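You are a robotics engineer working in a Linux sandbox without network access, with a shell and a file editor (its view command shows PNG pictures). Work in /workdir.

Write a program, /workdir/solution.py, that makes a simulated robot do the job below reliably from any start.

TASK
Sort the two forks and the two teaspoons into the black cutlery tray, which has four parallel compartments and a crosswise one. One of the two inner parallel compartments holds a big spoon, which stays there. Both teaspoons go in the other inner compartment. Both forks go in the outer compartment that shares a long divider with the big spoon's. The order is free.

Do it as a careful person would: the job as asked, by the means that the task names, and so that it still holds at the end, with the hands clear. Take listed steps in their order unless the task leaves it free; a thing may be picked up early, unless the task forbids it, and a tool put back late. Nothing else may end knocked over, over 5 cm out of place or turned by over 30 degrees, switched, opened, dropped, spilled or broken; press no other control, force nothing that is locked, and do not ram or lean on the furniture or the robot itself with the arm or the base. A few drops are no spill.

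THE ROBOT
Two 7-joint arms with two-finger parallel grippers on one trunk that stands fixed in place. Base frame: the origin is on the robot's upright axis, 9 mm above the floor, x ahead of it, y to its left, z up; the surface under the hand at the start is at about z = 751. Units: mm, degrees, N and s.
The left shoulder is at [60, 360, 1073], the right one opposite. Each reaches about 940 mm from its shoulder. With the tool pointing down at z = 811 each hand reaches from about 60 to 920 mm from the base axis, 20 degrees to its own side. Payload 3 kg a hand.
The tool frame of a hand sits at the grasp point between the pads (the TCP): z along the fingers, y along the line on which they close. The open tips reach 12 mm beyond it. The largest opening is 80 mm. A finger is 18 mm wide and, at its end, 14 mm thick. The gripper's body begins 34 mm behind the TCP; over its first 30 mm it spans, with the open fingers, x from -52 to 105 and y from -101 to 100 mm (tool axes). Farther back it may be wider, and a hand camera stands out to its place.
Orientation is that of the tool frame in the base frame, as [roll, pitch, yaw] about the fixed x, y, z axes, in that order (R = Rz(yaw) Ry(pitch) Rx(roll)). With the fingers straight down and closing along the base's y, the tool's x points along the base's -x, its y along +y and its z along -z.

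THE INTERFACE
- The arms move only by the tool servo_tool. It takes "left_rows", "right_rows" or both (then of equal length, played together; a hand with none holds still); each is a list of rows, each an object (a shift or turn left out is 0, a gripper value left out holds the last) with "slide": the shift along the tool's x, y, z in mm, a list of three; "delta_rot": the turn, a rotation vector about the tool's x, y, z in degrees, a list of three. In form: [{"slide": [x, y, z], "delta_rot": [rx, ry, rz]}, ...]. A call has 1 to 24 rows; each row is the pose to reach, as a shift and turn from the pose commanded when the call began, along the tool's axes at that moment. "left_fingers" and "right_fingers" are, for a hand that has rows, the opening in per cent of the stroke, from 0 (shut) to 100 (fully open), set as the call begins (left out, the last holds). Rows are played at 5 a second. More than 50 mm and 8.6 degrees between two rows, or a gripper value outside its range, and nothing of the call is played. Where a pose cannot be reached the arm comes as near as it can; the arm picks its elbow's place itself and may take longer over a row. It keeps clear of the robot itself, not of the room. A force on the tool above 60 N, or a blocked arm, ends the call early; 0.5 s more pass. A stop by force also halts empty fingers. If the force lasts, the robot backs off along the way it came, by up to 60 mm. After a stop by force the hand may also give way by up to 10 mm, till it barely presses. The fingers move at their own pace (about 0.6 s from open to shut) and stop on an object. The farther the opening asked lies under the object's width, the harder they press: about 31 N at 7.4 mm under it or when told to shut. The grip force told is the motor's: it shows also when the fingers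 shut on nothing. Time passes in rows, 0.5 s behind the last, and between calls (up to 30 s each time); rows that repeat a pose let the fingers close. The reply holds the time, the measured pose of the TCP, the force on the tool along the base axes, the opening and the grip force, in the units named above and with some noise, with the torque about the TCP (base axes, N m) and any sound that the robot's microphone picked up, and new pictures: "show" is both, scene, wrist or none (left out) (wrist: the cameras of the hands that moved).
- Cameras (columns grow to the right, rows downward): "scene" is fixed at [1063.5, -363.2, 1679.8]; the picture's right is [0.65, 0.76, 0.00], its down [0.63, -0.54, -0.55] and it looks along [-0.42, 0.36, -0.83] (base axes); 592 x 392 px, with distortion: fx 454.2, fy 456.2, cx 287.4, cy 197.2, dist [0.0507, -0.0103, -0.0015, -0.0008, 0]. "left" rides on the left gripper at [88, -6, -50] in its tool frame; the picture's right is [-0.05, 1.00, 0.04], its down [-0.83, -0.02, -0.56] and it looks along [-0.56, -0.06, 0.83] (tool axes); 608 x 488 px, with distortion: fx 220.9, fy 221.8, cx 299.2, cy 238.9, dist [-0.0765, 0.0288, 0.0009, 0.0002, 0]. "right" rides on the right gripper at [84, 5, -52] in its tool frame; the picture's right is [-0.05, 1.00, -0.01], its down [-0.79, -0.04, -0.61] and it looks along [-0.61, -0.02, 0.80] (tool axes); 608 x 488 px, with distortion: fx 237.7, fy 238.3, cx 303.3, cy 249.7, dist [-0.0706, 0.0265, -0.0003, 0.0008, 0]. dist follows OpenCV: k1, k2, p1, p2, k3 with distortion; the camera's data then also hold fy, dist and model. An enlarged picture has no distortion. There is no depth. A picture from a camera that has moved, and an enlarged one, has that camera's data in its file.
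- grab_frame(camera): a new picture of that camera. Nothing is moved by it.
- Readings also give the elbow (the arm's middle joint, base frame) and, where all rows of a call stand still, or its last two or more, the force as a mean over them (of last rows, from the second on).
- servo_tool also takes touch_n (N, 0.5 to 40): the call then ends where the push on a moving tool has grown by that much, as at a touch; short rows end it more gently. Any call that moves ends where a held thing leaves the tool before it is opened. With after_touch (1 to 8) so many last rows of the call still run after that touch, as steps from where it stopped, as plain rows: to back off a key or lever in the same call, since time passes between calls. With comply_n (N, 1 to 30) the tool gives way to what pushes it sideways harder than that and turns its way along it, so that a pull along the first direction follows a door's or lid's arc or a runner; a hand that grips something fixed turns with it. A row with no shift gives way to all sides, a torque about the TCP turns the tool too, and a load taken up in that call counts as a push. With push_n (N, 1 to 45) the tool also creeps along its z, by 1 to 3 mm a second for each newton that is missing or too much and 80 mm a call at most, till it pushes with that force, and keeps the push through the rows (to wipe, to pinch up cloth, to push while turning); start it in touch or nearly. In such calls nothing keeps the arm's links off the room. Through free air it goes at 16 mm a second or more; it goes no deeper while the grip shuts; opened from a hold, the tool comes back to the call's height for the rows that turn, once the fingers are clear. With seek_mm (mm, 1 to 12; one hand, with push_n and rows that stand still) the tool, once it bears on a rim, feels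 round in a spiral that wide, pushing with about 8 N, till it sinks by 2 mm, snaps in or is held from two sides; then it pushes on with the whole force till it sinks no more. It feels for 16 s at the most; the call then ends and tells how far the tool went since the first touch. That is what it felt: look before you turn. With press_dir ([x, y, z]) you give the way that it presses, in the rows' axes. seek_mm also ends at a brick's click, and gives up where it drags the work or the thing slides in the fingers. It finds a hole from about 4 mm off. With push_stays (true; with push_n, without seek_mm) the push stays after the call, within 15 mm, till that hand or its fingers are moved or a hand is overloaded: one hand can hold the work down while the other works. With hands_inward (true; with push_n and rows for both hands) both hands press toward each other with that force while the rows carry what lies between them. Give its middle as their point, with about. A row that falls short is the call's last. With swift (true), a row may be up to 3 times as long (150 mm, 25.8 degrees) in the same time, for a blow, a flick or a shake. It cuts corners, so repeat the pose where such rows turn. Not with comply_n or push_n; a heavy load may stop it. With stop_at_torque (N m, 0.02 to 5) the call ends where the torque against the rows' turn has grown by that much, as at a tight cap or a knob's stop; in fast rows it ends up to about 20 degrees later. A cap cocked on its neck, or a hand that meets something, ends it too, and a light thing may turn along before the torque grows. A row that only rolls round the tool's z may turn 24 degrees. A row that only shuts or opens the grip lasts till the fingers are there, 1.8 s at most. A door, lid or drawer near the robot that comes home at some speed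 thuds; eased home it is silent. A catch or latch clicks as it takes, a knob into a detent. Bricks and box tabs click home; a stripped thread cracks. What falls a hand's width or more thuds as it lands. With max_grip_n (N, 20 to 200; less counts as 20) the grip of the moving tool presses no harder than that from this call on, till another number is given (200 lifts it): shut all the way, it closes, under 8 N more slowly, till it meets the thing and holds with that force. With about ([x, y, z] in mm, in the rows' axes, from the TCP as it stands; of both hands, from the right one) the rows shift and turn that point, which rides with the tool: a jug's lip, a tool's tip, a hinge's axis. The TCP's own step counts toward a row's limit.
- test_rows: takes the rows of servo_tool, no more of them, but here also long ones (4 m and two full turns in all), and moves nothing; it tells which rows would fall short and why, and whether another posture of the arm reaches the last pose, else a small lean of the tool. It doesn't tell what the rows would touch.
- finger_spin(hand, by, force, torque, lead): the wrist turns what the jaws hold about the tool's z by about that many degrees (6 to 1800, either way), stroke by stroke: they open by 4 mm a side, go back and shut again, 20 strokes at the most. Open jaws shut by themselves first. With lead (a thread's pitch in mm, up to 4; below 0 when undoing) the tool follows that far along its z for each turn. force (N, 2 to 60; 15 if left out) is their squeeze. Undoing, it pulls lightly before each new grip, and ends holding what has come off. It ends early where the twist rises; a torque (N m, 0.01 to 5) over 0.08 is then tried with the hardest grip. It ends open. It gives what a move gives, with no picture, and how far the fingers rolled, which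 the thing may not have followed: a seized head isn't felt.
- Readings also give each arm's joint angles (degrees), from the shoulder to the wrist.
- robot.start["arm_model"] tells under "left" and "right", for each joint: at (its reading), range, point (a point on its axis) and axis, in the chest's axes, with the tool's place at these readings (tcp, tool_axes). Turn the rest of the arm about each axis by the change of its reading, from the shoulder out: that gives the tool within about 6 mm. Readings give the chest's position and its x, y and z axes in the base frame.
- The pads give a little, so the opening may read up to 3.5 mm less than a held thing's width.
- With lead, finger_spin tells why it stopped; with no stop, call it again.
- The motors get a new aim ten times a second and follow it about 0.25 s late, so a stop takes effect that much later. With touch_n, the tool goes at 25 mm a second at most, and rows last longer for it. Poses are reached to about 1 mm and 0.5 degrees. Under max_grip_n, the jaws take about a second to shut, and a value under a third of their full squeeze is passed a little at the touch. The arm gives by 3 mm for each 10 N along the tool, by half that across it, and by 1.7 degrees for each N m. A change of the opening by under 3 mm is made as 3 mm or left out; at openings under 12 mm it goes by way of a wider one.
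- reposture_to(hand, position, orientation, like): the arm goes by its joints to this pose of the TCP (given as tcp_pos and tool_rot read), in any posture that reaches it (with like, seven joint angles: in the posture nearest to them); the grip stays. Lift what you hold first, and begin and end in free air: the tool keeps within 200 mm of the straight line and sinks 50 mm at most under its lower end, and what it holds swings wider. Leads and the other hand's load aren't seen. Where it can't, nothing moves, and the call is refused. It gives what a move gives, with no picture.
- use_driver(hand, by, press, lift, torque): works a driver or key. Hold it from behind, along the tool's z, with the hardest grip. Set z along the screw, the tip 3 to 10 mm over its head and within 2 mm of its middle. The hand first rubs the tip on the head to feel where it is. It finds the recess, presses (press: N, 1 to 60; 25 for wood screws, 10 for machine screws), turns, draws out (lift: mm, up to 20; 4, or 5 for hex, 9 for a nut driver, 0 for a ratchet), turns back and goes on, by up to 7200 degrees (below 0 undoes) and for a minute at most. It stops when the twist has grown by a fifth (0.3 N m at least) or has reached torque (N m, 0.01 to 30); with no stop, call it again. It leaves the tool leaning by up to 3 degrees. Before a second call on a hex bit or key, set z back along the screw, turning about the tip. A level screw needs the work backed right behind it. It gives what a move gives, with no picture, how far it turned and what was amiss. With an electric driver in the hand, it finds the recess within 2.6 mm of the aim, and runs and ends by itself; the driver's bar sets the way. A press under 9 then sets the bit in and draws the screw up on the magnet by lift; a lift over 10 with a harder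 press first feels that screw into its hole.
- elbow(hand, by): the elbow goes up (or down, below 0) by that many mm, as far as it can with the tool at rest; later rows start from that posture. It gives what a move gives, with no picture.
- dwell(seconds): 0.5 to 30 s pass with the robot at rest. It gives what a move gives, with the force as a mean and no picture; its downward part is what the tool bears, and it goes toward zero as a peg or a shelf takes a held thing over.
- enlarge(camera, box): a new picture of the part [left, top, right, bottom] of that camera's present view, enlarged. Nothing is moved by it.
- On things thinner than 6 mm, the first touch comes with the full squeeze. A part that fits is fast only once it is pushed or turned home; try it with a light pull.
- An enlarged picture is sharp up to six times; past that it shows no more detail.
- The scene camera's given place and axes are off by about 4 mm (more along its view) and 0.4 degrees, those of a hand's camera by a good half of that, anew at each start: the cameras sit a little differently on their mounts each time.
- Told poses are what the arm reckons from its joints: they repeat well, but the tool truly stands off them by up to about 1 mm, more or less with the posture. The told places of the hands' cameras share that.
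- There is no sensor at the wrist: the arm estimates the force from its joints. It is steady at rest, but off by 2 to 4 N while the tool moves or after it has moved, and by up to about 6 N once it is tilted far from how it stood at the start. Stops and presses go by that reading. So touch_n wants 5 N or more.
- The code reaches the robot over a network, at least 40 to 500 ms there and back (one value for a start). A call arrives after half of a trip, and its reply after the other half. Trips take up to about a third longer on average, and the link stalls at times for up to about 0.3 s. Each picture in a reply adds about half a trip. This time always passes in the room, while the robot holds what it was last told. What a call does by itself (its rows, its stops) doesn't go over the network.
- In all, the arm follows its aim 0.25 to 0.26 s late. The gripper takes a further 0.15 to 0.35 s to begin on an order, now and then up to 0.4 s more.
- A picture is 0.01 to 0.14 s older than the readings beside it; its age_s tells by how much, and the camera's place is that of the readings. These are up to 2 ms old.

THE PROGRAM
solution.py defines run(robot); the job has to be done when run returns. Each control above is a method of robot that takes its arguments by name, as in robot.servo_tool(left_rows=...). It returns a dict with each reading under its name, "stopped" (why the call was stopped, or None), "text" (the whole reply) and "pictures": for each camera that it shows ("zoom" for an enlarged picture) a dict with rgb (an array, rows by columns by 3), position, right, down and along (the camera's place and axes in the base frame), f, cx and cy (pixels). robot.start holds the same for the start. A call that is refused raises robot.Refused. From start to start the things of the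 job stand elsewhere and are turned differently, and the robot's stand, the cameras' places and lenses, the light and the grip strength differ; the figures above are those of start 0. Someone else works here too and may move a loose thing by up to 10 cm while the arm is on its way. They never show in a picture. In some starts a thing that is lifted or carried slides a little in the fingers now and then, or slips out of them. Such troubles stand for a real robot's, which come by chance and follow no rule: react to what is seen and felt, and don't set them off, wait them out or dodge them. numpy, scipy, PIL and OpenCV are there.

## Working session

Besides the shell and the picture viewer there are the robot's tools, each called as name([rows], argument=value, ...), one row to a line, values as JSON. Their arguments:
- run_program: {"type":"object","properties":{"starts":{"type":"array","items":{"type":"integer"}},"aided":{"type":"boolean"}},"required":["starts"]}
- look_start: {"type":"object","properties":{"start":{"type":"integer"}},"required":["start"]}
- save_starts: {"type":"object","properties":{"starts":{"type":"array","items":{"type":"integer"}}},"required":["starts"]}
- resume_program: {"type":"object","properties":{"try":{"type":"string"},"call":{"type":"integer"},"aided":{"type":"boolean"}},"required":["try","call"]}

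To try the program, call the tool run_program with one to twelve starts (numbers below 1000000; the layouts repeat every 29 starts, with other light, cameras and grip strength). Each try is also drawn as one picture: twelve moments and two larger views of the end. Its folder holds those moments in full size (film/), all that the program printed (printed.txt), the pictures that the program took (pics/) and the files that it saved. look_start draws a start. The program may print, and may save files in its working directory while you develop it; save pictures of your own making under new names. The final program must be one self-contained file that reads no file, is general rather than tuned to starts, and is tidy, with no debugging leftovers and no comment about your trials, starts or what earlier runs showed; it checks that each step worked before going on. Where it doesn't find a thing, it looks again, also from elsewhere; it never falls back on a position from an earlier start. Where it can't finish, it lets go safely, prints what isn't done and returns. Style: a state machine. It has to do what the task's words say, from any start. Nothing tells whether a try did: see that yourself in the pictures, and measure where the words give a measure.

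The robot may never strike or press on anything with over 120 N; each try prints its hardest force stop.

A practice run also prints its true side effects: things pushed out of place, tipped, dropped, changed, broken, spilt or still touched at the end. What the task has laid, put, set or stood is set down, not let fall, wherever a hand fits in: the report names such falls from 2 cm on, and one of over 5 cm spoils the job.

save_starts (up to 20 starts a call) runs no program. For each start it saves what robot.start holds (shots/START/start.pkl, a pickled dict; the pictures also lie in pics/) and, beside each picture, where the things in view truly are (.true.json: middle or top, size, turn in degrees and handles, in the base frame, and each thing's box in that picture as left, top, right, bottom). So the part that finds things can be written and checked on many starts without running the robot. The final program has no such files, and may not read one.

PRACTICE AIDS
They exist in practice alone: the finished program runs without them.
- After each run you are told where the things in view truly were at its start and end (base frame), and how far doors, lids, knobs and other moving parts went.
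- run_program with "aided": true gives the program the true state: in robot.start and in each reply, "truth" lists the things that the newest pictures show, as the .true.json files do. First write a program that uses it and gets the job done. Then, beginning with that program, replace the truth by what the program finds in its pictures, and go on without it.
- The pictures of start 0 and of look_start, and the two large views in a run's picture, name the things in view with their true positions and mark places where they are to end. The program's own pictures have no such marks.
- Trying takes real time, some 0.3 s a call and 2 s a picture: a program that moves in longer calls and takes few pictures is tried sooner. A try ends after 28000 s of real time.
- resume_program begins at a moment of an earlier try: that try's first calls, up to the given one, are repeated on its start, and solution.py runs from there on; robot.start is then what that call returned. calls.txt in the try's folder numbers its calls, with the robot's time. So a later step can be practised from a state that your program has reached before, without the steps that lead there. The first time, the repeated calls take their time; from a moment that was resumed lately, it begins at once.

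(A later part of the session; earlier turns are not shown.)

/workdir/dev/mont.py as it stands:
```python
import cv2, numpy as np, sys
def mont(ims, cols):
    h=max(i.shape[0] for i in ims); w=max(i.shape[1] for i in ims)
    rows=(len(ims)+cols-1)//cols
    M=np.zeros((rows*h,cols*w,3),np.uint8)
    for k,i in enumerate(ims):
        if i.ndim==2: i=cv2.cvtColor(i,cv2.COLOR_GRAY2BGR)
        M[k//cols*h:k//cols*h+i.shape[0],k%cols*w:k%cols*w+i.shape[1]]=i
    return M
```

```bash
cd /workdir && cat src/e_arm.py src/f_plan.py
```

```text
# ------------------------------------------------------------------- the arms

@dataclass(frozen=True)
class Pose:
    """A pose of the tool. At no roll and no pitch the fingers point straight down.

    heading points from the camera toward the fingers and counts whole turns of the
    wrist. Roll leans the hand along its closing line; pitch raises the camera's side.
    """

    x: float
    y: float
    z: float
    heading: float
    roll: float = 0.0
    pitch: float = 0.0

    @property
    def values(self):
        return np.array([self.x, self.y, self.z, self.heading, self.roll, self.pitch], float)

    @property
    def place(self):
        return self.values[:3]

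    @property
    def turn(self):
        angles = (self.heading, -self.roll, self.pitch)
        return Rotation.from_euler("ZXY", angles, degrees=True).as_matrix() * (-1, 1, -1)

    def raised(self, by):
        return replace(self, z=self.z + by)

    def shifted(self, by):
        return Pose(*(self.place + by), self.heading, self.roll, self.pitch)


class Arm:
    """One arm with its gripper and camera. readings is shared with the other arm."""

    SPARE_REACH = 7.0
    MOST_ROWS = 24
    MOST_TURN = 7.0

    def __init__(self, robot, name, readings):
        self.robot, self.name, self.readings = robot, name, readings
        self.side = 1 if name == "left" else -1
        self.table_seen = self.table_felt = ROUGH_TABLE_HEIGHT
        self.camera_error = np.zeros(3)

        model = robot.start["arm_model"][name]
        shoulder, _, _, elbow, _, wrist, _ = np.array(model["point"])
        self.shoulder = readings["chest position"] + shoulder @ np.array(readings["chest axes"])
        self.reach = np.linalg.norm(elbow - shoulder) + np.linalg.norm(wrist - elbow) - self.SPARE_REACH
        x, y, z = np.array(model["tool_axes"]) @ (wrist - model["tcp"])
        self.wrist_aside, self.wrist_behind = np.hypot(x, y), -z
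        self.twist_sense = -np.sign(np.dot(model["axis"][6], model["tool_axes"][2]))
        self.twist_range = np.sort(self.twist_sense * np.array(model["range"][6]))
        self.easy_posture = list(model["at"])

        place, turn = self.base_pose
        self.camera = dict(robot.start["pictures"][name])
        self.camera["position"] = (self.camera["position"] - place) @ turn
        self.camera.update({axis: self.camera[axis] @ turn for axis in ("right", "down", "along")})
        lens = self.camera["position"]
        self.body = PALM + [(lens - (14, 19, 34), lens + (28, 19, 10)), ((24, -19, -95), lens + (0, 19, -12))]

    def reading(self, what):
        return self.readings[f"{self.name}_{what}"]

    @property
    def width(self):
        return self.reading("width")

    @property
    def base_pose(self):
        turn = Rotation.from_euler("xyz", self.reading("tool_rot"), degrees=True)
        return np.array(self.reading("tcp_pos"), float), turn.as_matrix()

    @property
    def pose(self):
        place, turn = self.base_pose
        heading, lean, pitch = Rotation.from_matrix(turn * (-1, 1, -1)).as_euler("ZXY", degrees=True)
        rough = self.bearing(place) + self.twist_sense * self.reading("joint angles")[6]
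        return Pose(*(place - self.table_felt * UP), rough + wrapped(heading - rough), -lean, pitch)

    # What the arm can reach.

    def bearing(self, point):
        return np.degrees(np.arctan2(point[1] - self.shoulder[1], point[0] - self.shoulder[0]))

    def overreach(self, pose):
        """By how much the wrist would be too far from the shoulder; below 0 it is in reach."""
        x, y, z = (self.shoulder - self.table_felt * UP - pose.place) @ pose.turn
        return np.hypot(np.hypot(x, y) - self.wrist_aside, z + self.wrist_behind) - self.reach

    def in_reach(self, pose, spare=0.0):
        """The pose, drawn toward the shoulder as far as needed."""
        for _ in range(3):
            pose = pose.shifted(-direction(self.bearing(pose.place)) * max(self.overreach(pose) + spare, 0))
        return pose

    def twisted_to(self, pose, spare=0.0):
        """The pose with its heading in the wrist's range, or None if it has none there."""
        bearing = self.bearing(pose.place - self.wrist_behind * pose.turn[:, 2])
        twist = wrapped(pose.heading - bearing - self.twist_range.mean())
        if abs(twist) > np.ptp(self.twist_range) / 2 - 12 - spare - 0.4 * np.hypot(pose.roll, pose.pitch):
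            return None
        return replace(pose, heading=bearing + self.twist_range.mean() + twist)

    def lowest(self, pose, opening, tops, finger_margin):
        """How low the tool may come down at this pose without touching any of the tops."""
        tops = tops[np.linalg.norm((tops - pose.place)[:, :2], axis=1) < 170]
        turn = pose.turn
        local = (tops - pose.place) @ turn
        up = np.where(abs(turn[2]) < 1e-6, 1e-6, turn[2])
        lift = -np.inf
        for boxes, aside, under in ((self.body, 5, 2), (finger_boxes(opening), finger_margin, 0.5)):
            low, high = np.array(boxes, float).transpose(1, 0, 2)[:, :, None]
            first, second = (low - (aside, aside, 0) - local) / up, (high + (aside, aside, 0) - local) / up
            enter, leave = np.minimum(first, second).max(-1), np.maximum(first, second).min(-1)
            lift = max(lift, under - enter[enter < leave].min(initial=np.inf))
        return pose.z + lift

    # Moving.

    def play(self, poses, opening=None, **options):
        """One call of the servo through these poses. Tells whether it ran to its end."""
        now = self.pose
        rows = [{"slide": ((pose.place - now.place) @ now.turn).tolist(),
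                 "delta_rot": Rotation.from_matrix(now.turn.T @ pose.turn).as_rotvec(degrees=True).tolist()}
                for pose in poses]
        if opening is not None:
            options[f"{self.name}_fingers"] = float(np.clip(100 * opening / STROKE, 0, 100))
        reply = self.robot.servo_tool(**{f"{self.name}_rows": rows}, **options)
        self.readings.update(reply)
        return not reply["stopped"]

    def move(self, goal, step=40.0, **options):
        """Go straight to the goal, by so many mm a row. Tells whether the tool got there."""
        start = self.pose.values
        way = goal.values - start
        count = int(max(np.linalg.norm(way[:3]) / step, abs(way[3:]).sum() / self.MOST_TURN)) + 1
        poses = [self.in_reach(Pose(*(start + way * share))) for share in np.arange(1, count + 1) / count]
        poses += poses[-1:] * (2 if step > 5 else 0)
        for first in range(0, len(poses), self.MOST_ROWS):
            batch = poses[first:first + self.MOST_ROWS]
            if not self.play(batch, **options):
                return False
            miss = self.pose.values - batch[-1].values
            if np.linalg.norm(miss[:3]) > 5 or abs(miss[3:]).max() > 3:
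                return False
        return True

    def grip(self, opening):
        """Set the opening, and wait for the fingers."""
        self.play([self.pose] * 4, opening)

    def rise(self, height):
        """Go straight up to this height, if the tool is below it."""
        return self.pose.z > height - 2 or self.move(replace(self.pose, z=height), 15.0)

    def travel(self, goal, opening=None):
        """Bring the empty hand to a pose in free air, changing the posture if it has to."""
        self.rise(CLEAR_HEIGHT)
        if self.move(goal, opening=opening):
            return True
        self.untangle()
        return self.move(goal, opening=opening)

    def untangle(self):
        """Go back to an easy posture, well above the table."""
        self.rise(220.0)
        place = [self.shoulder[0] + 480, self.shoulder[1], self.table_felt + 300]
        try:
            self.readings.update(self.robot.reposture_to(
                hand=self.name, position=[float(value) for value in place],
                orientation=[180.0, 0.0, 180.0], like=self.easy_posture))
        except self.robot.Refused as refusal:
            print(f"The {self.name} arm keeps its posture: {refusal}")

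    def park(self):
        goal = Pose(self.shoulder[0] + 460, self.shoulder[1] + self.side * 130, 310, 0, 0, 8)
        if np.linalg.norm(self.pose.place - goal.place) > 70:
            self.travel(goal, STROKE)

    # Looking.

    def shot(self):
        """A picture from the hand's camera, with the tool's position and rotation."""
        return self.robot.grab_frame(camera=self.name)["pictures"][self.name], *self.base_pose

    def close_up(self, points):
        """An enlarged shot of the part of the picture that shows these points."""
        pose = self.pose
        found = np.array(pixels(self.camera, (points - pose.place) @ pose.turn - self.camera["position"]))
        size = np.array(self.camera["rgb"].shape[1::-1])
        low = np.clip(found.min(1), 0, size - 100)
        high = np.clip(found.max(1), low + 100, size)
        reply = self.robot.enlarge(camera=self.name, box=[int(value) for value in (*low, *high)])
        return reply["pictures"]["zoom"], *self.base_pose

    def view(self, shot):
        picture, place, turn = shot
        origin = picture["position"] + turn @ self.camera_error
        gripper = [corners(box) @ turn.T + place - origin for box in finger_boxes(self.width) + PALM[:1]]
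        return View(picture, origin - self.table_seen * UP, gripper)

    def calibrate(self, shots):
        """Find the camera's true place on the hand, and the table's height, from survey shots."""
        error = camera_error(shots)
        if error is not None:
            self.camera_error = error
        offset, clarity = table_offset([self.view(shot) for shot in shots[1:]])
        if clarity > 0.02:
            self.table_seen += offset
            self.table_felt += offset

    def stands(self, target, height, heading):
        """Two poses side by side from which the camera, at this height, has the target in view."""
        pose = Pose(*level(target, height) - 0.15 * height * direction(heading), heading, 0, 15)
        pose = self.twisted_to(pose.shifted(-pose.turn @ self.camera["position"]), 8)
        return pose and [pose.shifted(aside * direction(heading + 90)) for aside in (50, -50)]

    def look_twice(self, target, height, yaw, region):
        """Two wide and two close views of a region, if possible looking along the line at yaw."""
        now = self.pose
        options = []
        for turn in range(0, 360, 30):
            stands = self.stands(target, height, yaw + turn)
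            if stands:
                cost = (max(0, *(self.overreach(stand) + 12 for stand in stands))
                        + 0.3 * abs(wrapped(turn, 180)) + 0.12 * abs(stands[0].heading - now.heading))
                options.append((cost, stands))
        _, stands = min(options, key=lambda option: option[0])
        far = max(stands, key=self.overreach)
        stands = [stand.shifted(self.in_reach(far, 12).place - far.place) for stand in stands]
        wide, close = [], []
        for stand in sorted(stands, key=lambda stand: np.linalg.norm(stand.place - now.place)):
            self.travel(stand, STROKE)
            wide.append(self.view(self.shot()))
            close.append(self.view(self.close_up(region)))
        return wide, close


# ------------------------------------------------------------------- planning

@dataclass(frozen=True)
class Hold:
    """How a piece sits in the hand: the tool's place and pitch in the piece's own frame.

    sense is 1 with the head on the camera's side, else -1.
    """

    along: float
    above: float
    pitch: float
    sense: int

    def pose_at(self, piece, roll=0.0):
        own = np.array([[self.along, 0, self.above]]) / piece.length
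        return Pose(*posed(own, [piece.pose], True)[0, 0].astype(float), piece.yaw + 90 * (1 + self.sense),
                    roll, self.pitch + self.sense * piece.slope)

    @classmethod
    def between(cls, pose, piece):
        sense = 1 if abs(wrapped(pose.heading - piece.yaw)) > 90 else -1
        offset = pose.place - piece.middle
        own = complex(offset @ direction(piece.yaw), offset[2]) * np.exp(-1j * np.radians(piece.slope))
        return cls(own.real, own.imag, pose.pitch - sense * piece.slope, sense)


@dataclass(frozen=True)
class Grasp:
    """Where to shut the fingers. With to_ground, they first feel for what the piece lies on."""

    cost: float
    pose: Pose
    opening: float
    to_ground: bool


@dataclass(frozen=True)
class SetDown:
    """Where the held piece meets the lane's floor, and how low the hand may go there."""

    cost: float
    pose: Pose
    lowest: float
    piece: Piece


def strain(arm, pose):
    """The cost of stretching for a pose and for the one above it from which it is approached."""
    over = max(arm.overreach(pose), arm.overreach(pose.raised(CARRY_HEIGHT)))
    return np.inf if over > 0 else 0.12 * max(over + 25, 0)


def tip_depth(pose, opening):
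    """How far the fingers' lowest corner is under the tool's point."""
    return -min((corners(box) @ pose.turn[2]).min() for box in finger_boxes(opening)[:2])


class LanePlanner:
    """Finds where in a lane an arm can best set a piece down."""

    END_GAP = 14.0

    def __init__(self, arm, tray, lane, mate_yaw):
        """mate_yaw is the way that a piece already in the lane points, or None."""
        self.arm, self.tray, self.lane, self.mate_yaw = arm, tray, lane, mate_yaw
        self.tops = tray.wall_tops()
        self.hand_poses = cache(self.hand_poses)

    def hand_poses(self, station, heading, pitch):
        """The poses in reach at a place along the lane, each with its cost, as low as they go."""
        options = []
        for roll in (0, 3, -3, 6, -6, 10, -10):
            place = self.tray.to_table(self.tray.lane_middle(self.lane) + (station, 0, 16))
            pose = Pose(*place, heading, roll, pitch)
            across = self.tray.axes[1]
            pose = self.arm.twisted_to(pose.shifted(across * 26 * (pose.turn[:, 2] @ across)))
            if pose is None or self.arm.overreach(pose) > 5:
                continue
            lowest = self.arm.lowest(pose, HANDLE_WIDTH, self.tops, 0.8)
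            pose = replace(pose, z=max(lowest, Tray.FLOOR + tip_depth(pose, HANDLE_WIDTH) - 4))
            options.append((0.25 * abs(roll) + strain(self.arm, pose), pose))
            if options[-1][0] == 0:
                break
        return options

    def best(self, piece, hold, avoid=()):
        """The best set-down for a piece held this way, away from those that failed; or None."""
        slack = np.ptp(self.tray.lane_ends) / 2 - piece.length / 2
        plans = []
        for way, station in itertools.product((1, -1), range(-120, 121, 6)):
            shift = station - way * hold.along
            if abs(shift) > max(slack - self.END_GAP, 4):
                continue
            yaw = self.tray.yaw + 90 * (1 - way)
            cost = 0.02 * abs(shift) + 0.15 * max(28 - slack + abs(shift), 0)
            if self.mate_yaw is not None and abs(wrapped(yaw - self.mate_yaw)) > 90:
                cost += 2
            for effort, low in self.hand_poses(station, yaw + 90 * (1 + hold.sense), round(hold.pitch)):
                pose = replace(low, z=Tray.FLOOR + hold.above)
                fall = max(low.z - pose.z, 0)
                total = cost + effort + 0.4 * fall + 1.5 * max(fall - 10, 0)
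                total += 6 * sum(alike(pose, other) for other in avoid)
                x, y, _ = pose.place - hold.along * direction(yaw)
                plans.append(SetDown(total, pose, low.z, replace(piece, x=x, y=y, z=Tray.FLOOR, yaw=yaw, slope=0)))
        return min((plan for plan in plans if np.isfinite(plan.cost)), key=lambda plan: plan.cost, default=None)


def alike(a, b):
    return np.linalg.norm((a.place - b.place)[:2]) < 12 and abs(wrapped(a.heading - b.heading)) < 30


def grasp_at(arm, piece, ground, tops, share, sense, pitch, roll, opening):
    """The deepest grasp at this place on the handle with this lean of the hand, or None."""
    handle = piece.spine(share)[0]
    pose = Pose(*handle, piece.yaw + 90 * (1 + sense), roll, pitch + sense * piece.slope)
    pose = arm.twisted_to(pose.shifted(-pose.turn[:, 2] * (TIP - BEST_BITE)))
    if pose is None or not -8 < pose.pitch < 42:
        return None
    on_ground = ground + tip_depth(pose, opening) + GROUND_GAP
    height = max(pose.z, on_ground, arm.lowest(pose, opening, tops, 2.0))
    bite = BEST_BITE + (height - pose.z) * pose.turn[2, 2] - HANDLE_WIDTH / 2 * abs(pose.turn[2, 1])
    to_ground = height < on_ground + 0.5
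    if bite < (-1 if to_ground and roll == 0 else 2):
        return None
    pose = replace(pose, z=height)
    cost = 0.4 * (BEST_BITE - bite) + 1.5 * max(5 - bite, 0) + strain(arm, pose)
    return Grasp(cost, pose, opening, to_ground)


def plan_grasp(arm, piece, ground, tops, lanes, avoid=()):
    """The cheapest grasp that also lets the piece be set down in its lane, or None."""
    def wish(share, sense, pitch, roll, opening):
        return (14 * abs(share - BALANCE_SHARE) + 0.5 * (1 - sense) + 0.15 * abs(pitch)
                + 0.3 * abs(roll) + 0.2 * (24 - opening))

    choices = itertools.product(BALANCE_SHARE - np.arange(0, 0.45, 0.06), (1, -1),
                                (-20, -6, 0, 6, 12, 18, 24, 32), (0, 4, -4, 8, -8, 12, -12, 17, -17), (24, 14))
    set_down = cache(lambda *hold: lanes.best(piece, Hold(*hold)))
    best = None
    for choice in sorted(choices, key=lambda choice: wish(*choice)):
        bound = best.cost if best else np.inf
        if wish(*choice) >= bound:
            break
        grasp = grasp_at(arm, piece, ground, tops, *choice)
        if grasp is None:
            continue
        cost = wish(*choice) + grasp.cost + 4 * sum(alike(grasp.pose, other) for other in avoid)
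        hold = Hold.between(grasp.pose, piece)
        plan = set_down(round(hold.along), round(hold.above), round(hold.pitch), hold.sense) if cost < bound else None
        if plan:
            cost += plan.cost + 0.006 * abs(plan.pose.heading - grasp.pose.heading)
            best = replace(grasp, cost=cost) if cost < bound else best
    return best
```

```bash
cd /workdir && cat src/g_job.py; cat dev/build.sh dev/wrap.py dev/lib.py
```

```text
# -------------------------------------------------------------------- the job

class State(Enum):
    SURVEY = auto()      # look over the whole table
    CHECK_TRAY = auto()  # look into the tray
    CHOOSE = auto()      # pick the next piece to go for
    INSPECT = auto()     # measure it from close by and plan the grasp
    APPROACH = auto()    # go over it and see that it is still there
    GRASP = auto()
    CARRY = auto()
    AIM = auto()         # see that the lane is under the piece
    SET_DOWN = auto()
    LOST = auto()        # the piece has left the fingers
    FINISH = auto()
    END = auto()


# Where a hand looks from (x, and y toward its own side), for each round of the search.
SURVEYS = [[(620, 80), (520, 220), (690, 330), (520, 490)],
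           [(740, 60), (440, 140), (780, 300), (440, 400), (680, 560), (520, 490)],
           [(520, 30), (800, 180), (600, 280), (770, 480), (560, 640), (520, 490)]]
PIECES_OF_A_KIND = 2
MOST_INSPECTIONS = 30


class Job:
    """The state machine. Each state is a method that gives the next state."""

    def __init__(self, robot):
        readings = dict(robot.start)
        self.arms = [Arm(robot, name, readings) for name in ("right", "left")]
        self.surveys = iter(SURVEYS)
        self.inspections = 0
        self.tray = None
        self.lanes = {}
        self.sorted = {FORK: [], TEASPOON: []}
        self.leads = []
        self.failures = []
        self.piece = self.grasp_plan = self.hold = self.set_down_plan = None

    def step(self, state):
        return getattr(self, state.name.lower())()

    def use(self, arm):
        """Work with this arm from now on, with the other one out of its way."""
        self.arm = arm
        for other in self.arms:
            if other is not arm:
                other.park()

    def nearest_arm(self, point):
        return min(self.arms, key=lambda arm: np.linalg.norm((arm.shoulder - point)[:2]))

    def missing(self, kind):
        return PIECES_OF_A_KIND - len(self.sorted[kind])

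    def astray(self, piece):
        return piece.kind in self.sorted and self.tray.lane_of(piece) != self.lanes[piece.kind]

    def lane_planner(self, arm, kind):
        mates = self.sorted[kind]
        return LanePlanner(arm, self.tray, self.lanes[kind], mates[-1].yaw if mates else None)

    def holding(self):
        return self.arm.width > 1.2

    def survey(self):
        places = next(self.surveys, None)
        if places is None:
            return State.FINISH
        views = []
        for arm in self.arms:
            self.use(arm)
            shots = []
            for x, y in places:
                arm.travel(arm.in_reach(Pose(x, arm.side * y, 320, 0, 0, 15), 15), STROKE)
                shots.append(arm.shot())
            arm.calibrate(shots)
            views += [arm.view(shot) for shot in shots]
        self.tray = find_tray(views, self.tray)
        if self.tray is None:
            return State.SURVEY
        self.leads = find_pieces(views, [lying(kind) for kind in self.sorted],
                                 lambda points: ~self.tray.covers(points) & (points[:, 0] < 980), 0.3)
        return State.CHECK_TRAY

    def check_tray(self):
        self.use(self.arm)
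        views = self.arm.look_twice(self.tray.middle, 330, self.tray.yaw, self.tray.wall_tops())
        tray = find_tray(views[0] + views[1], self.tray)
        if tray is None:
            return State.SURVEY
        self.tray = tray
        close = [view.without(tray.top_lines()) for view in views[1]]
        pieces = find_pieces(close, [lying(kind, Tray.FLOOR + 1) for kind in KINDS], tray.covers)
        if not self.lanes:
            lanes = [tray.lane_of(piece) for piece in pieces if piece.kind is BIG_SPOON]
            if not lanes or lanes[0] not in (1, 2):
                return State.SURVEY
            self.lanes = {TEASPOON: 3 - lanes[0], FORK: 0 if lanes[0] == 1 else 3}
        self.leads = [piece for piece in pieces if self.astray(piece)] + self.leads
        return State.CHOOSE

    def choose(self):
        if not any(map(self.missing, self.sorted)) or self.inspections >= MOST_INSPECTIONS:
            return State.FINISH
        if not self.leads:
            return State.SURVEY
        self.piece = max(self.leads, key=lambda lead: lead.score + bool(self.missing(lead.kind))
                         + 0.15 * (self.nearest_arm(lead.middle) is self.arm))
        self.leads.remove(self.piece)
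        return State.INSPECT

    def inspect(self):
        self.inspections += 1
        if self.inspections > MOST_INSPECTIONS:
            return State.FINISH
        lead = self.piece
        self.use(self.nearest_arm(lead.middle))
        around = lead.middle + (lead.length / 2 + 50) * direction(np.arange(0, 360, 30))
        wide, close = self.arm.look_twice(lead.middle, 280, lead.yaw, around)

        def distance(points):
            return np.linalg.norm((points - lead.middle)[..., :2], axis=-1)

        templates = [lying(kind) for kind in self.sorted]
        nearby = find_pieces(wide, templates, lambda points: (distance(points) < 260) & ~self.tray.covers(points))
        here = find_pieces(close, templates, lambda points: distance(points) < 40, 0.4)
        if not here:
            moved = [piece for piece in nearby if 25 < distance(piece.middle) < 160]
            if not moved:
                return State.CHOOSE
            self.piece = min(moved, key=lambda piece: distance(piece.middle))
            return State.INSPECT
        self.piece = piece = replace(here[0], z=0, slope=0).fitted(close, (4, 1, 0.5, 1, 0, 6))
        others = [other.outline() for other in nearby if np.linalg.norm(other.middle - piece.middle) > 25]
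        tops = np.vstack([self.tray.wall_tops(), round_things(wide, piece.middle), *others])
        plans = [(plan_grasp(arm, piece, 0.0, tops, self.lane_planner(arm, piece.kind), self.failures), arm)
                 for arm in [self.arm]]
        plans = [(plan, arm) for plan, arm in plans if plan]
        if not plans:
            return State.CHOOSE
        self.grasp_plan, arm = min(plans, key=lambda option: option[0].cost)
        self.use(arm)
        return State.APPROACH

    def approach(self):
        arm, plan = self.arm, self.grasp_plan
        if not arm.travel(replace(plan.pose, z=CLEAR_HEIGHT), plan.opening):
            self.failures.append(plan.pose)
            return State.INSPECT
        seen = self.piece.fitted([arm.view(arm.shot())], (2, 2, 0.5, 1, 0, 0), partly=True)
        if seen.score < 0.3:
            return State.INSPECT
        return State.GRASP

    def grasp(self):
        arm, plan = self.arm, self.grasp_plan
        if self.lower_fingers(plan):
            arm.grip(0)
            arm.shot()
            if 2.5 < arm.width < 14:
                self.hold = Hold.between(arm.pose, self.piece)
                return State.CARRY
            arm.grip(max(plan.opening, arm.width + 8))
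        self.failures.append(plan.pose)
        return State.INSPECT

    def lower_fingers(self, plan):
        """Bring the open fingers down around the handle. Tells whether they got there."""
        arm = self.arm
        if not arm.move(plan.pose.raised(5), 5, touch_n=8):
            return False
        if not plan.to_ground:
            return arm.move(plan.pose, 1, touch_n=6)
        arm.move(plan.pose.raised(-9), 1, touch_n=6)
        surprise = arm.pose.z + GROUND_GAP - plan.pose.z
        if abs(surprise) > 4.5:
            return False
        arm.table_felt += surprise
        return arm.move(plan.pose, 1)

    def carry(self):
        arm = self.arm
        height = CARRY_HEIGHT + self.hold.above
        plan = self.set_down_plan = self.lane_planner(arm, self.piece.kind).best(self.piece, self.hold, self.failures)
        arrived = plan and arm.rise(height) and self.holding() and arm.move(replace(plan.pose, z=height), 30)
        if not self.holding():
            return State.LOST
        return State.AIM if arrived else State.FINISH

    def aim(self):
        views = [self.arm.view(self.arm.shot())]
        tray = self.tray.fitted(views, (3, 3, 1, 1e-3, 1e-3, 1), (4, 2.5, 1.5))
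        self.aim_support = tray.support(views), tray
        return State.SET_DOWN

    def set_down(self):
        arm, plan = self.arm, self.set_down_plan
        bottom = replace(plan.pose, z=max(plan.pose.z - 3, plan.lowest))
        slow_from = max(plan.pose.z + 16, bottom.z + 3)
        if arm.move(replace(bottom, z=slow_from), 4, touch_n=7):
            arm.move(bottom, 1.2, touch_n=6)
        if not self.holding():
            return State.LOST
        if arm.pose.z > slow_from + 3:
            self.failures.append(plan.pose)
            return State.CARRY if len(self.failures) < 12 else State.FINISH
        arm.grip(max(arm.width + 6, 12.5))
        arm.rise(CLEAR_HEIGHT)
        self.sorted[self.piece.kind].append(plan.piece)
        return State.CHECK_TRAY

    def lost(self):
        pose = self.arm.pose
        self.piece = replace(self.piece, x=pose.x, y=pose.y, yaw=pose.heading)
        return State.INSPECT

    def finish(self):
        for arm in self.arms:
            arm.park()
        for kind in self.sorted:
            if self.missing(kind):
                print(f"Not done: {self.missing(kind)} {kind.name}(s) not sorted into the tray.")
        return State.END


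def run(robot):
    job = Job(robot)
    state = State.SURVEY
    while state is not State.END:
        state = job.step(state)
#!/bin/bash
cd /workdir
if [ "$1" = final ]; then cat src/*.py > solution.py; else cat src/*.py dev/wrap.py $1 > solution.py; fi
python -c "import ast;ast.parse(open('solution.py').read())"


# ======== development recorder
import pickle, time, traceback, zlib
def _p(p): return f"{p.kind.name[:3]}({p.x:.0f},{p.y:.0f},{p.z:.0f} a{wrapped(p.yaw):.0f} s{p.slope:.0f} L{p.length:.0f}{'' if p.face_up else ' DOWN'} q{p.score:.2f})"
def _v(p): return '['+' '.join(f'{v:.0f}' for v in p.values)+']'
class _Rec:
    def __init__(s, robot): s.r=robot; s.start=robot.start; s.Refused=robot.Refused; s.calls=[]; s.lines=[]
    def say(s,*a): s.lines.append(' '.join(map(str,a)))
    def __getattr__(s,name):
        def call(**kw):
            rep=getattr(s.r,name)(**kw)
            s.calls.append((name,kw,rep))
            if rep.get('stopped'): s.say('   #',len(s.calls),'STOP',rep['stopped'].split(': ',1)[-1][:40].replace('the force on the tool changed by as much','touch'),[rep.get(h+'_tcp_pos') for h in('left','right') if h+'_rows' in kw])
            odd=[k for k in rep if k not in s.start and k not in('truth','stopped') and 'mean' not in k and 'joints allow' not in k and not k.startswith('stopped')]
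            if odd and name=='servo_tool': s.say('   #',len(s.calls),'ODD',[(k,str(rep[k])[:60]) for k in odd])
            return rep
        return call
_find=find_pieces
def run(robot):
    global find_pieces
    rec=_Rec(robot)
    def find_pieces(*a,**k):
        t=time.process_time(); r=_find(*a,**k); rec.say('   found',' '.join(map(_p,r)),f'{time.process_time()-t:.1f}s'); return r
    job=Job(rec); state=State.SURVEY; seq=[]; marks=[]
    try:
        while state is not State.END:
            t=time.process_time(); n=len(rec.calls); marks.append((n,state.name)); new=job.step(state); x=''
            if state is State.SURVEY: x=f'{[(round(a.table_seen,1),a.camera_error.round(1).tolist()) for a in job.arms]}'
            if state in(State.SURVEY,State.CHECK_TRAY,State.AIM) and job.tray: x+=' tray '+' '.join(f'{v:.1f}' for v in job.tray.__dict__.values())
            if new is State.APPROACH: g=job.grasp_plan; x=f'{_p(job.piece)} c{g.cost:.1f} {_v(g.pose)} o{g.opening} {g.to_ground}'
            if state is State.GRASP: x=f'w{job.arm.width} felt-seen {job.arm.table_felt-job.arm.table_seen:.1f}'
            if state is State.CARRY and job.set_down_plan: d=job.set_down_plan; h=job.hold; x=f'hold {h.along:.0f},{h.above:.0f},{h.pitch:.0f},{h.sense} c{d.cost:.1f} {_v(d.pose)} low{d.lowest:.0f} w{job.arm.width}'
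            if state is State.AIM and hasattr(job,'aim_support'): x+=f' sup {job.aim_support[0]:.2f} '+' '.join(f'{v:.1f}' for v in job.aim_support[1].__dict__.values())
            rec.say(n,state.name,job.arm.name[0],x,f'({time.process_time()-t:.1f}s)'); seq.append(state.name); state=new
    except Exception: rec.say(traceback.format_exc()); print(traceback.format_exc()[-500:])
    finally: find_pieces=_find
    short={'SURVEY':'S','CHECK_TRAY':'T','CHOOSE':' ','INSPECT':'i','APPROACH':'a','GRASP':'g','CARRY':'c','AIM':'m','SET_DOWN':'d','FINISH':'F'}
    print(''.join(short.get(s,'<'+s+'>') for s in seq))
    if getattr(robot,'replay',False) is True: return job,rec
    open('trace.txt','w').write('\n'.join(rec.lines)+'\n')
    pickle.dump(dict(start=robot.start,calls=rec.calls,marks=marks),open('log.pkl','wb'))
import sys, glob, types, time
sys.path.insert(0,'/workdir/dev')
from mont import *; from data import *
def load():
    m=types.ModuleType('sol'); sys.modules['sol']=m
    src=''.join(open(f).read() for f in sorted(glob.glob('/workdir/src/*.py')))
    open('/tmp/sol.py','w').write(src)
    exec(compile(src,'/tmp/sol.py','exec'),m.__dict__); return m
sol=load()
np.set_printoptions(precision=2,suppress=True,linewidth=160)
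def mkview(e,h,z,opening=80,shift=np.zeros(3)):
    p,R=e[h]; pic=e['pic']
    parts=[sol.corners(b)@R.T+p-pic['position'] for b in sol.finger_boxes(opening)+sol.PALM[:2]]
    return sol.View(pic,pic['position']+R@shift-[0,0,z],parts)
def show(v):
    return np.clip(np.nan_to_num(np.exp(v.colour)-25),0,255).astype(np.uint8)[...,::-1].copy()
def dots(im,v,P,col,r=1):
    for c,r_ in zip(*v.project(np.reshape(P,(-1,3)))):
        if abs(c)<5000 and abs(r_)<5000: cv2.circle(im,(int(c*16),int(r_*16)),int(r*16),col,-1,cv2.LINE_AA,4)
def cmp(p,T,z):
    n={'big spoon':'spoon'}.get(p.kind.name,p.kind.name)
    t=min([t for t in T if t['name']==n],key=lambda t:np.hypot(t['centre'][0]-p.x,t['centre'][1]-p.y))
    d=np.array([sol.direction(p.yaw),sol.direction(p.yaw+90)])@(p.middle-t['centre']); dy=sol.wrapped(p.yaw-t['yaw'])
    if np.hypot(*d[:2])>20 or abs(sol.wrapped(dy,360 if n!="spoon" else 360))>20: return f'[FALSE {n} {p.score:.2f} {p.x:.0f},{p.y:.0f}]'
    return f"[{n[:2]} {p.score:.2f} {d[0]:.0f},{d[1]:.0f} z{p.z-t['foot_top_z'][0]+z:.0f} a{dy:.0f} L{p.length-t['size'][0]:.0f}{'' if p.face_up else ' DOWN'}]"
import os
def runlog(name):
    d=sorted(glob.glob(f'/workdir/runs/{name}'))[-1]
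    return pickle.load(open(d+'/log.pkl','rb'))
def pics(L):
    "index (1-based call), state, hand, kind, picture, readings, truth"
    rd=dict(L['start']); out=[]
    for i,(n,kw,rep) in enumerate(L['calls']):
        if n in('grab_frame','enlarge'):
            st=[m for k,m in L['marks'] if k<=i][-1]
            out.append(dict(i=i+1,state=st,visit=[k for k,m in L['marks'] if k<=i][-1],hand=kw['camera'],zoom=n=='enlarge',pic=list(rep['pictures'].values())[0],rd=dict(rd),truth=rep.get('truth')))
        else: rd.update(rep)
    return out
class Fake:
    class Refused(Exception): pass
    def __init__(s,L): s.start=L['start']
def arms(L):
    "calibrated arms for a run log"
    A={}; P=pics(L)
    for h in('right','left'):
        a=A[h]=sol.Arm(Fake(L),h,dict(L['start'])); sh=[]
        for p in [p for p in P if p['hand']==h][:4]:
            a.readings=p['rd']; sh.append((p['pic'],*a.base_pose))
        a.calibrate(sh)
    return A
def viewof(A,p):
    a=A[p['hand']]; a.readings=p['rd']; return a.view((p['pic'],*a.base_pose))
def true_tray(L,i=None):
    for rep in ([L['start']]+[c[2] for c in L['calls']]) if i is None else [c[2] for c in L['calls'][i-1:]]:
        for t in rep.get('truth') or []:
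            if t['name']=='cutlery tray' and 'centre' in t: return sol.Tray(*t['centre'][:2],t['yaw']+90,t['size'][1],t['size'][0],t['size'][2]),t['foot_top_z'][0]
def tv(t): return np.array(list(t.__dict__.values()))
def groups(P,state):
    "pictures of each visit of a state"
    out=[]; last=-9
    for p in P:
        if p['state']==state:
            if p['visit']!=last: out.append([])
            out[-1].append(p); last=p['visit']
    return out
def sets(pat='*'):
    for f in sorted(glob.glob(f'/workdir/sets/{pat}.pkl')): yield pickle.load(open(f,'rb'))
def V(q,h=0):
    place,turn=q['pose']; o=q['pic']['position']+turn@q['err']
    return sol.View(q['pic'],o-q['table']*sol.UP,[sol.corners(b)@turn.T+place-o for b in sol.finger_boxes(q['width'])+sol.PALM[:1]],h)
def cutlery(q): return [t for t in q['truth'] if t['name'] in('fork','teaspoon','spoon')]
def match(p,q):
    "truth entry and errors (along, across, yaw, length), or None"
    n={'big spoon':'spoon'}.get(p.kind.name,p.kind.name); best=None
    for t in cutlery(q):
        d=np.array([sol.direction(t['yaw']),sol.direction(t['yaw']+90)])@(p.middle-t['centre']); dy=sol.wrapped(p.yaw-t['yaw'])
        if t['name']==n and abs(d[0])<20 and abs(d[1])<10 and abs(dy)<(15 if t['tilt']<30 else 45) and (best is None or np.hypot(*d)<np.hypot(*best[1][:2])): best=t,np.array([*d,dy,p.length-t['size'][0]])
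    return best
```

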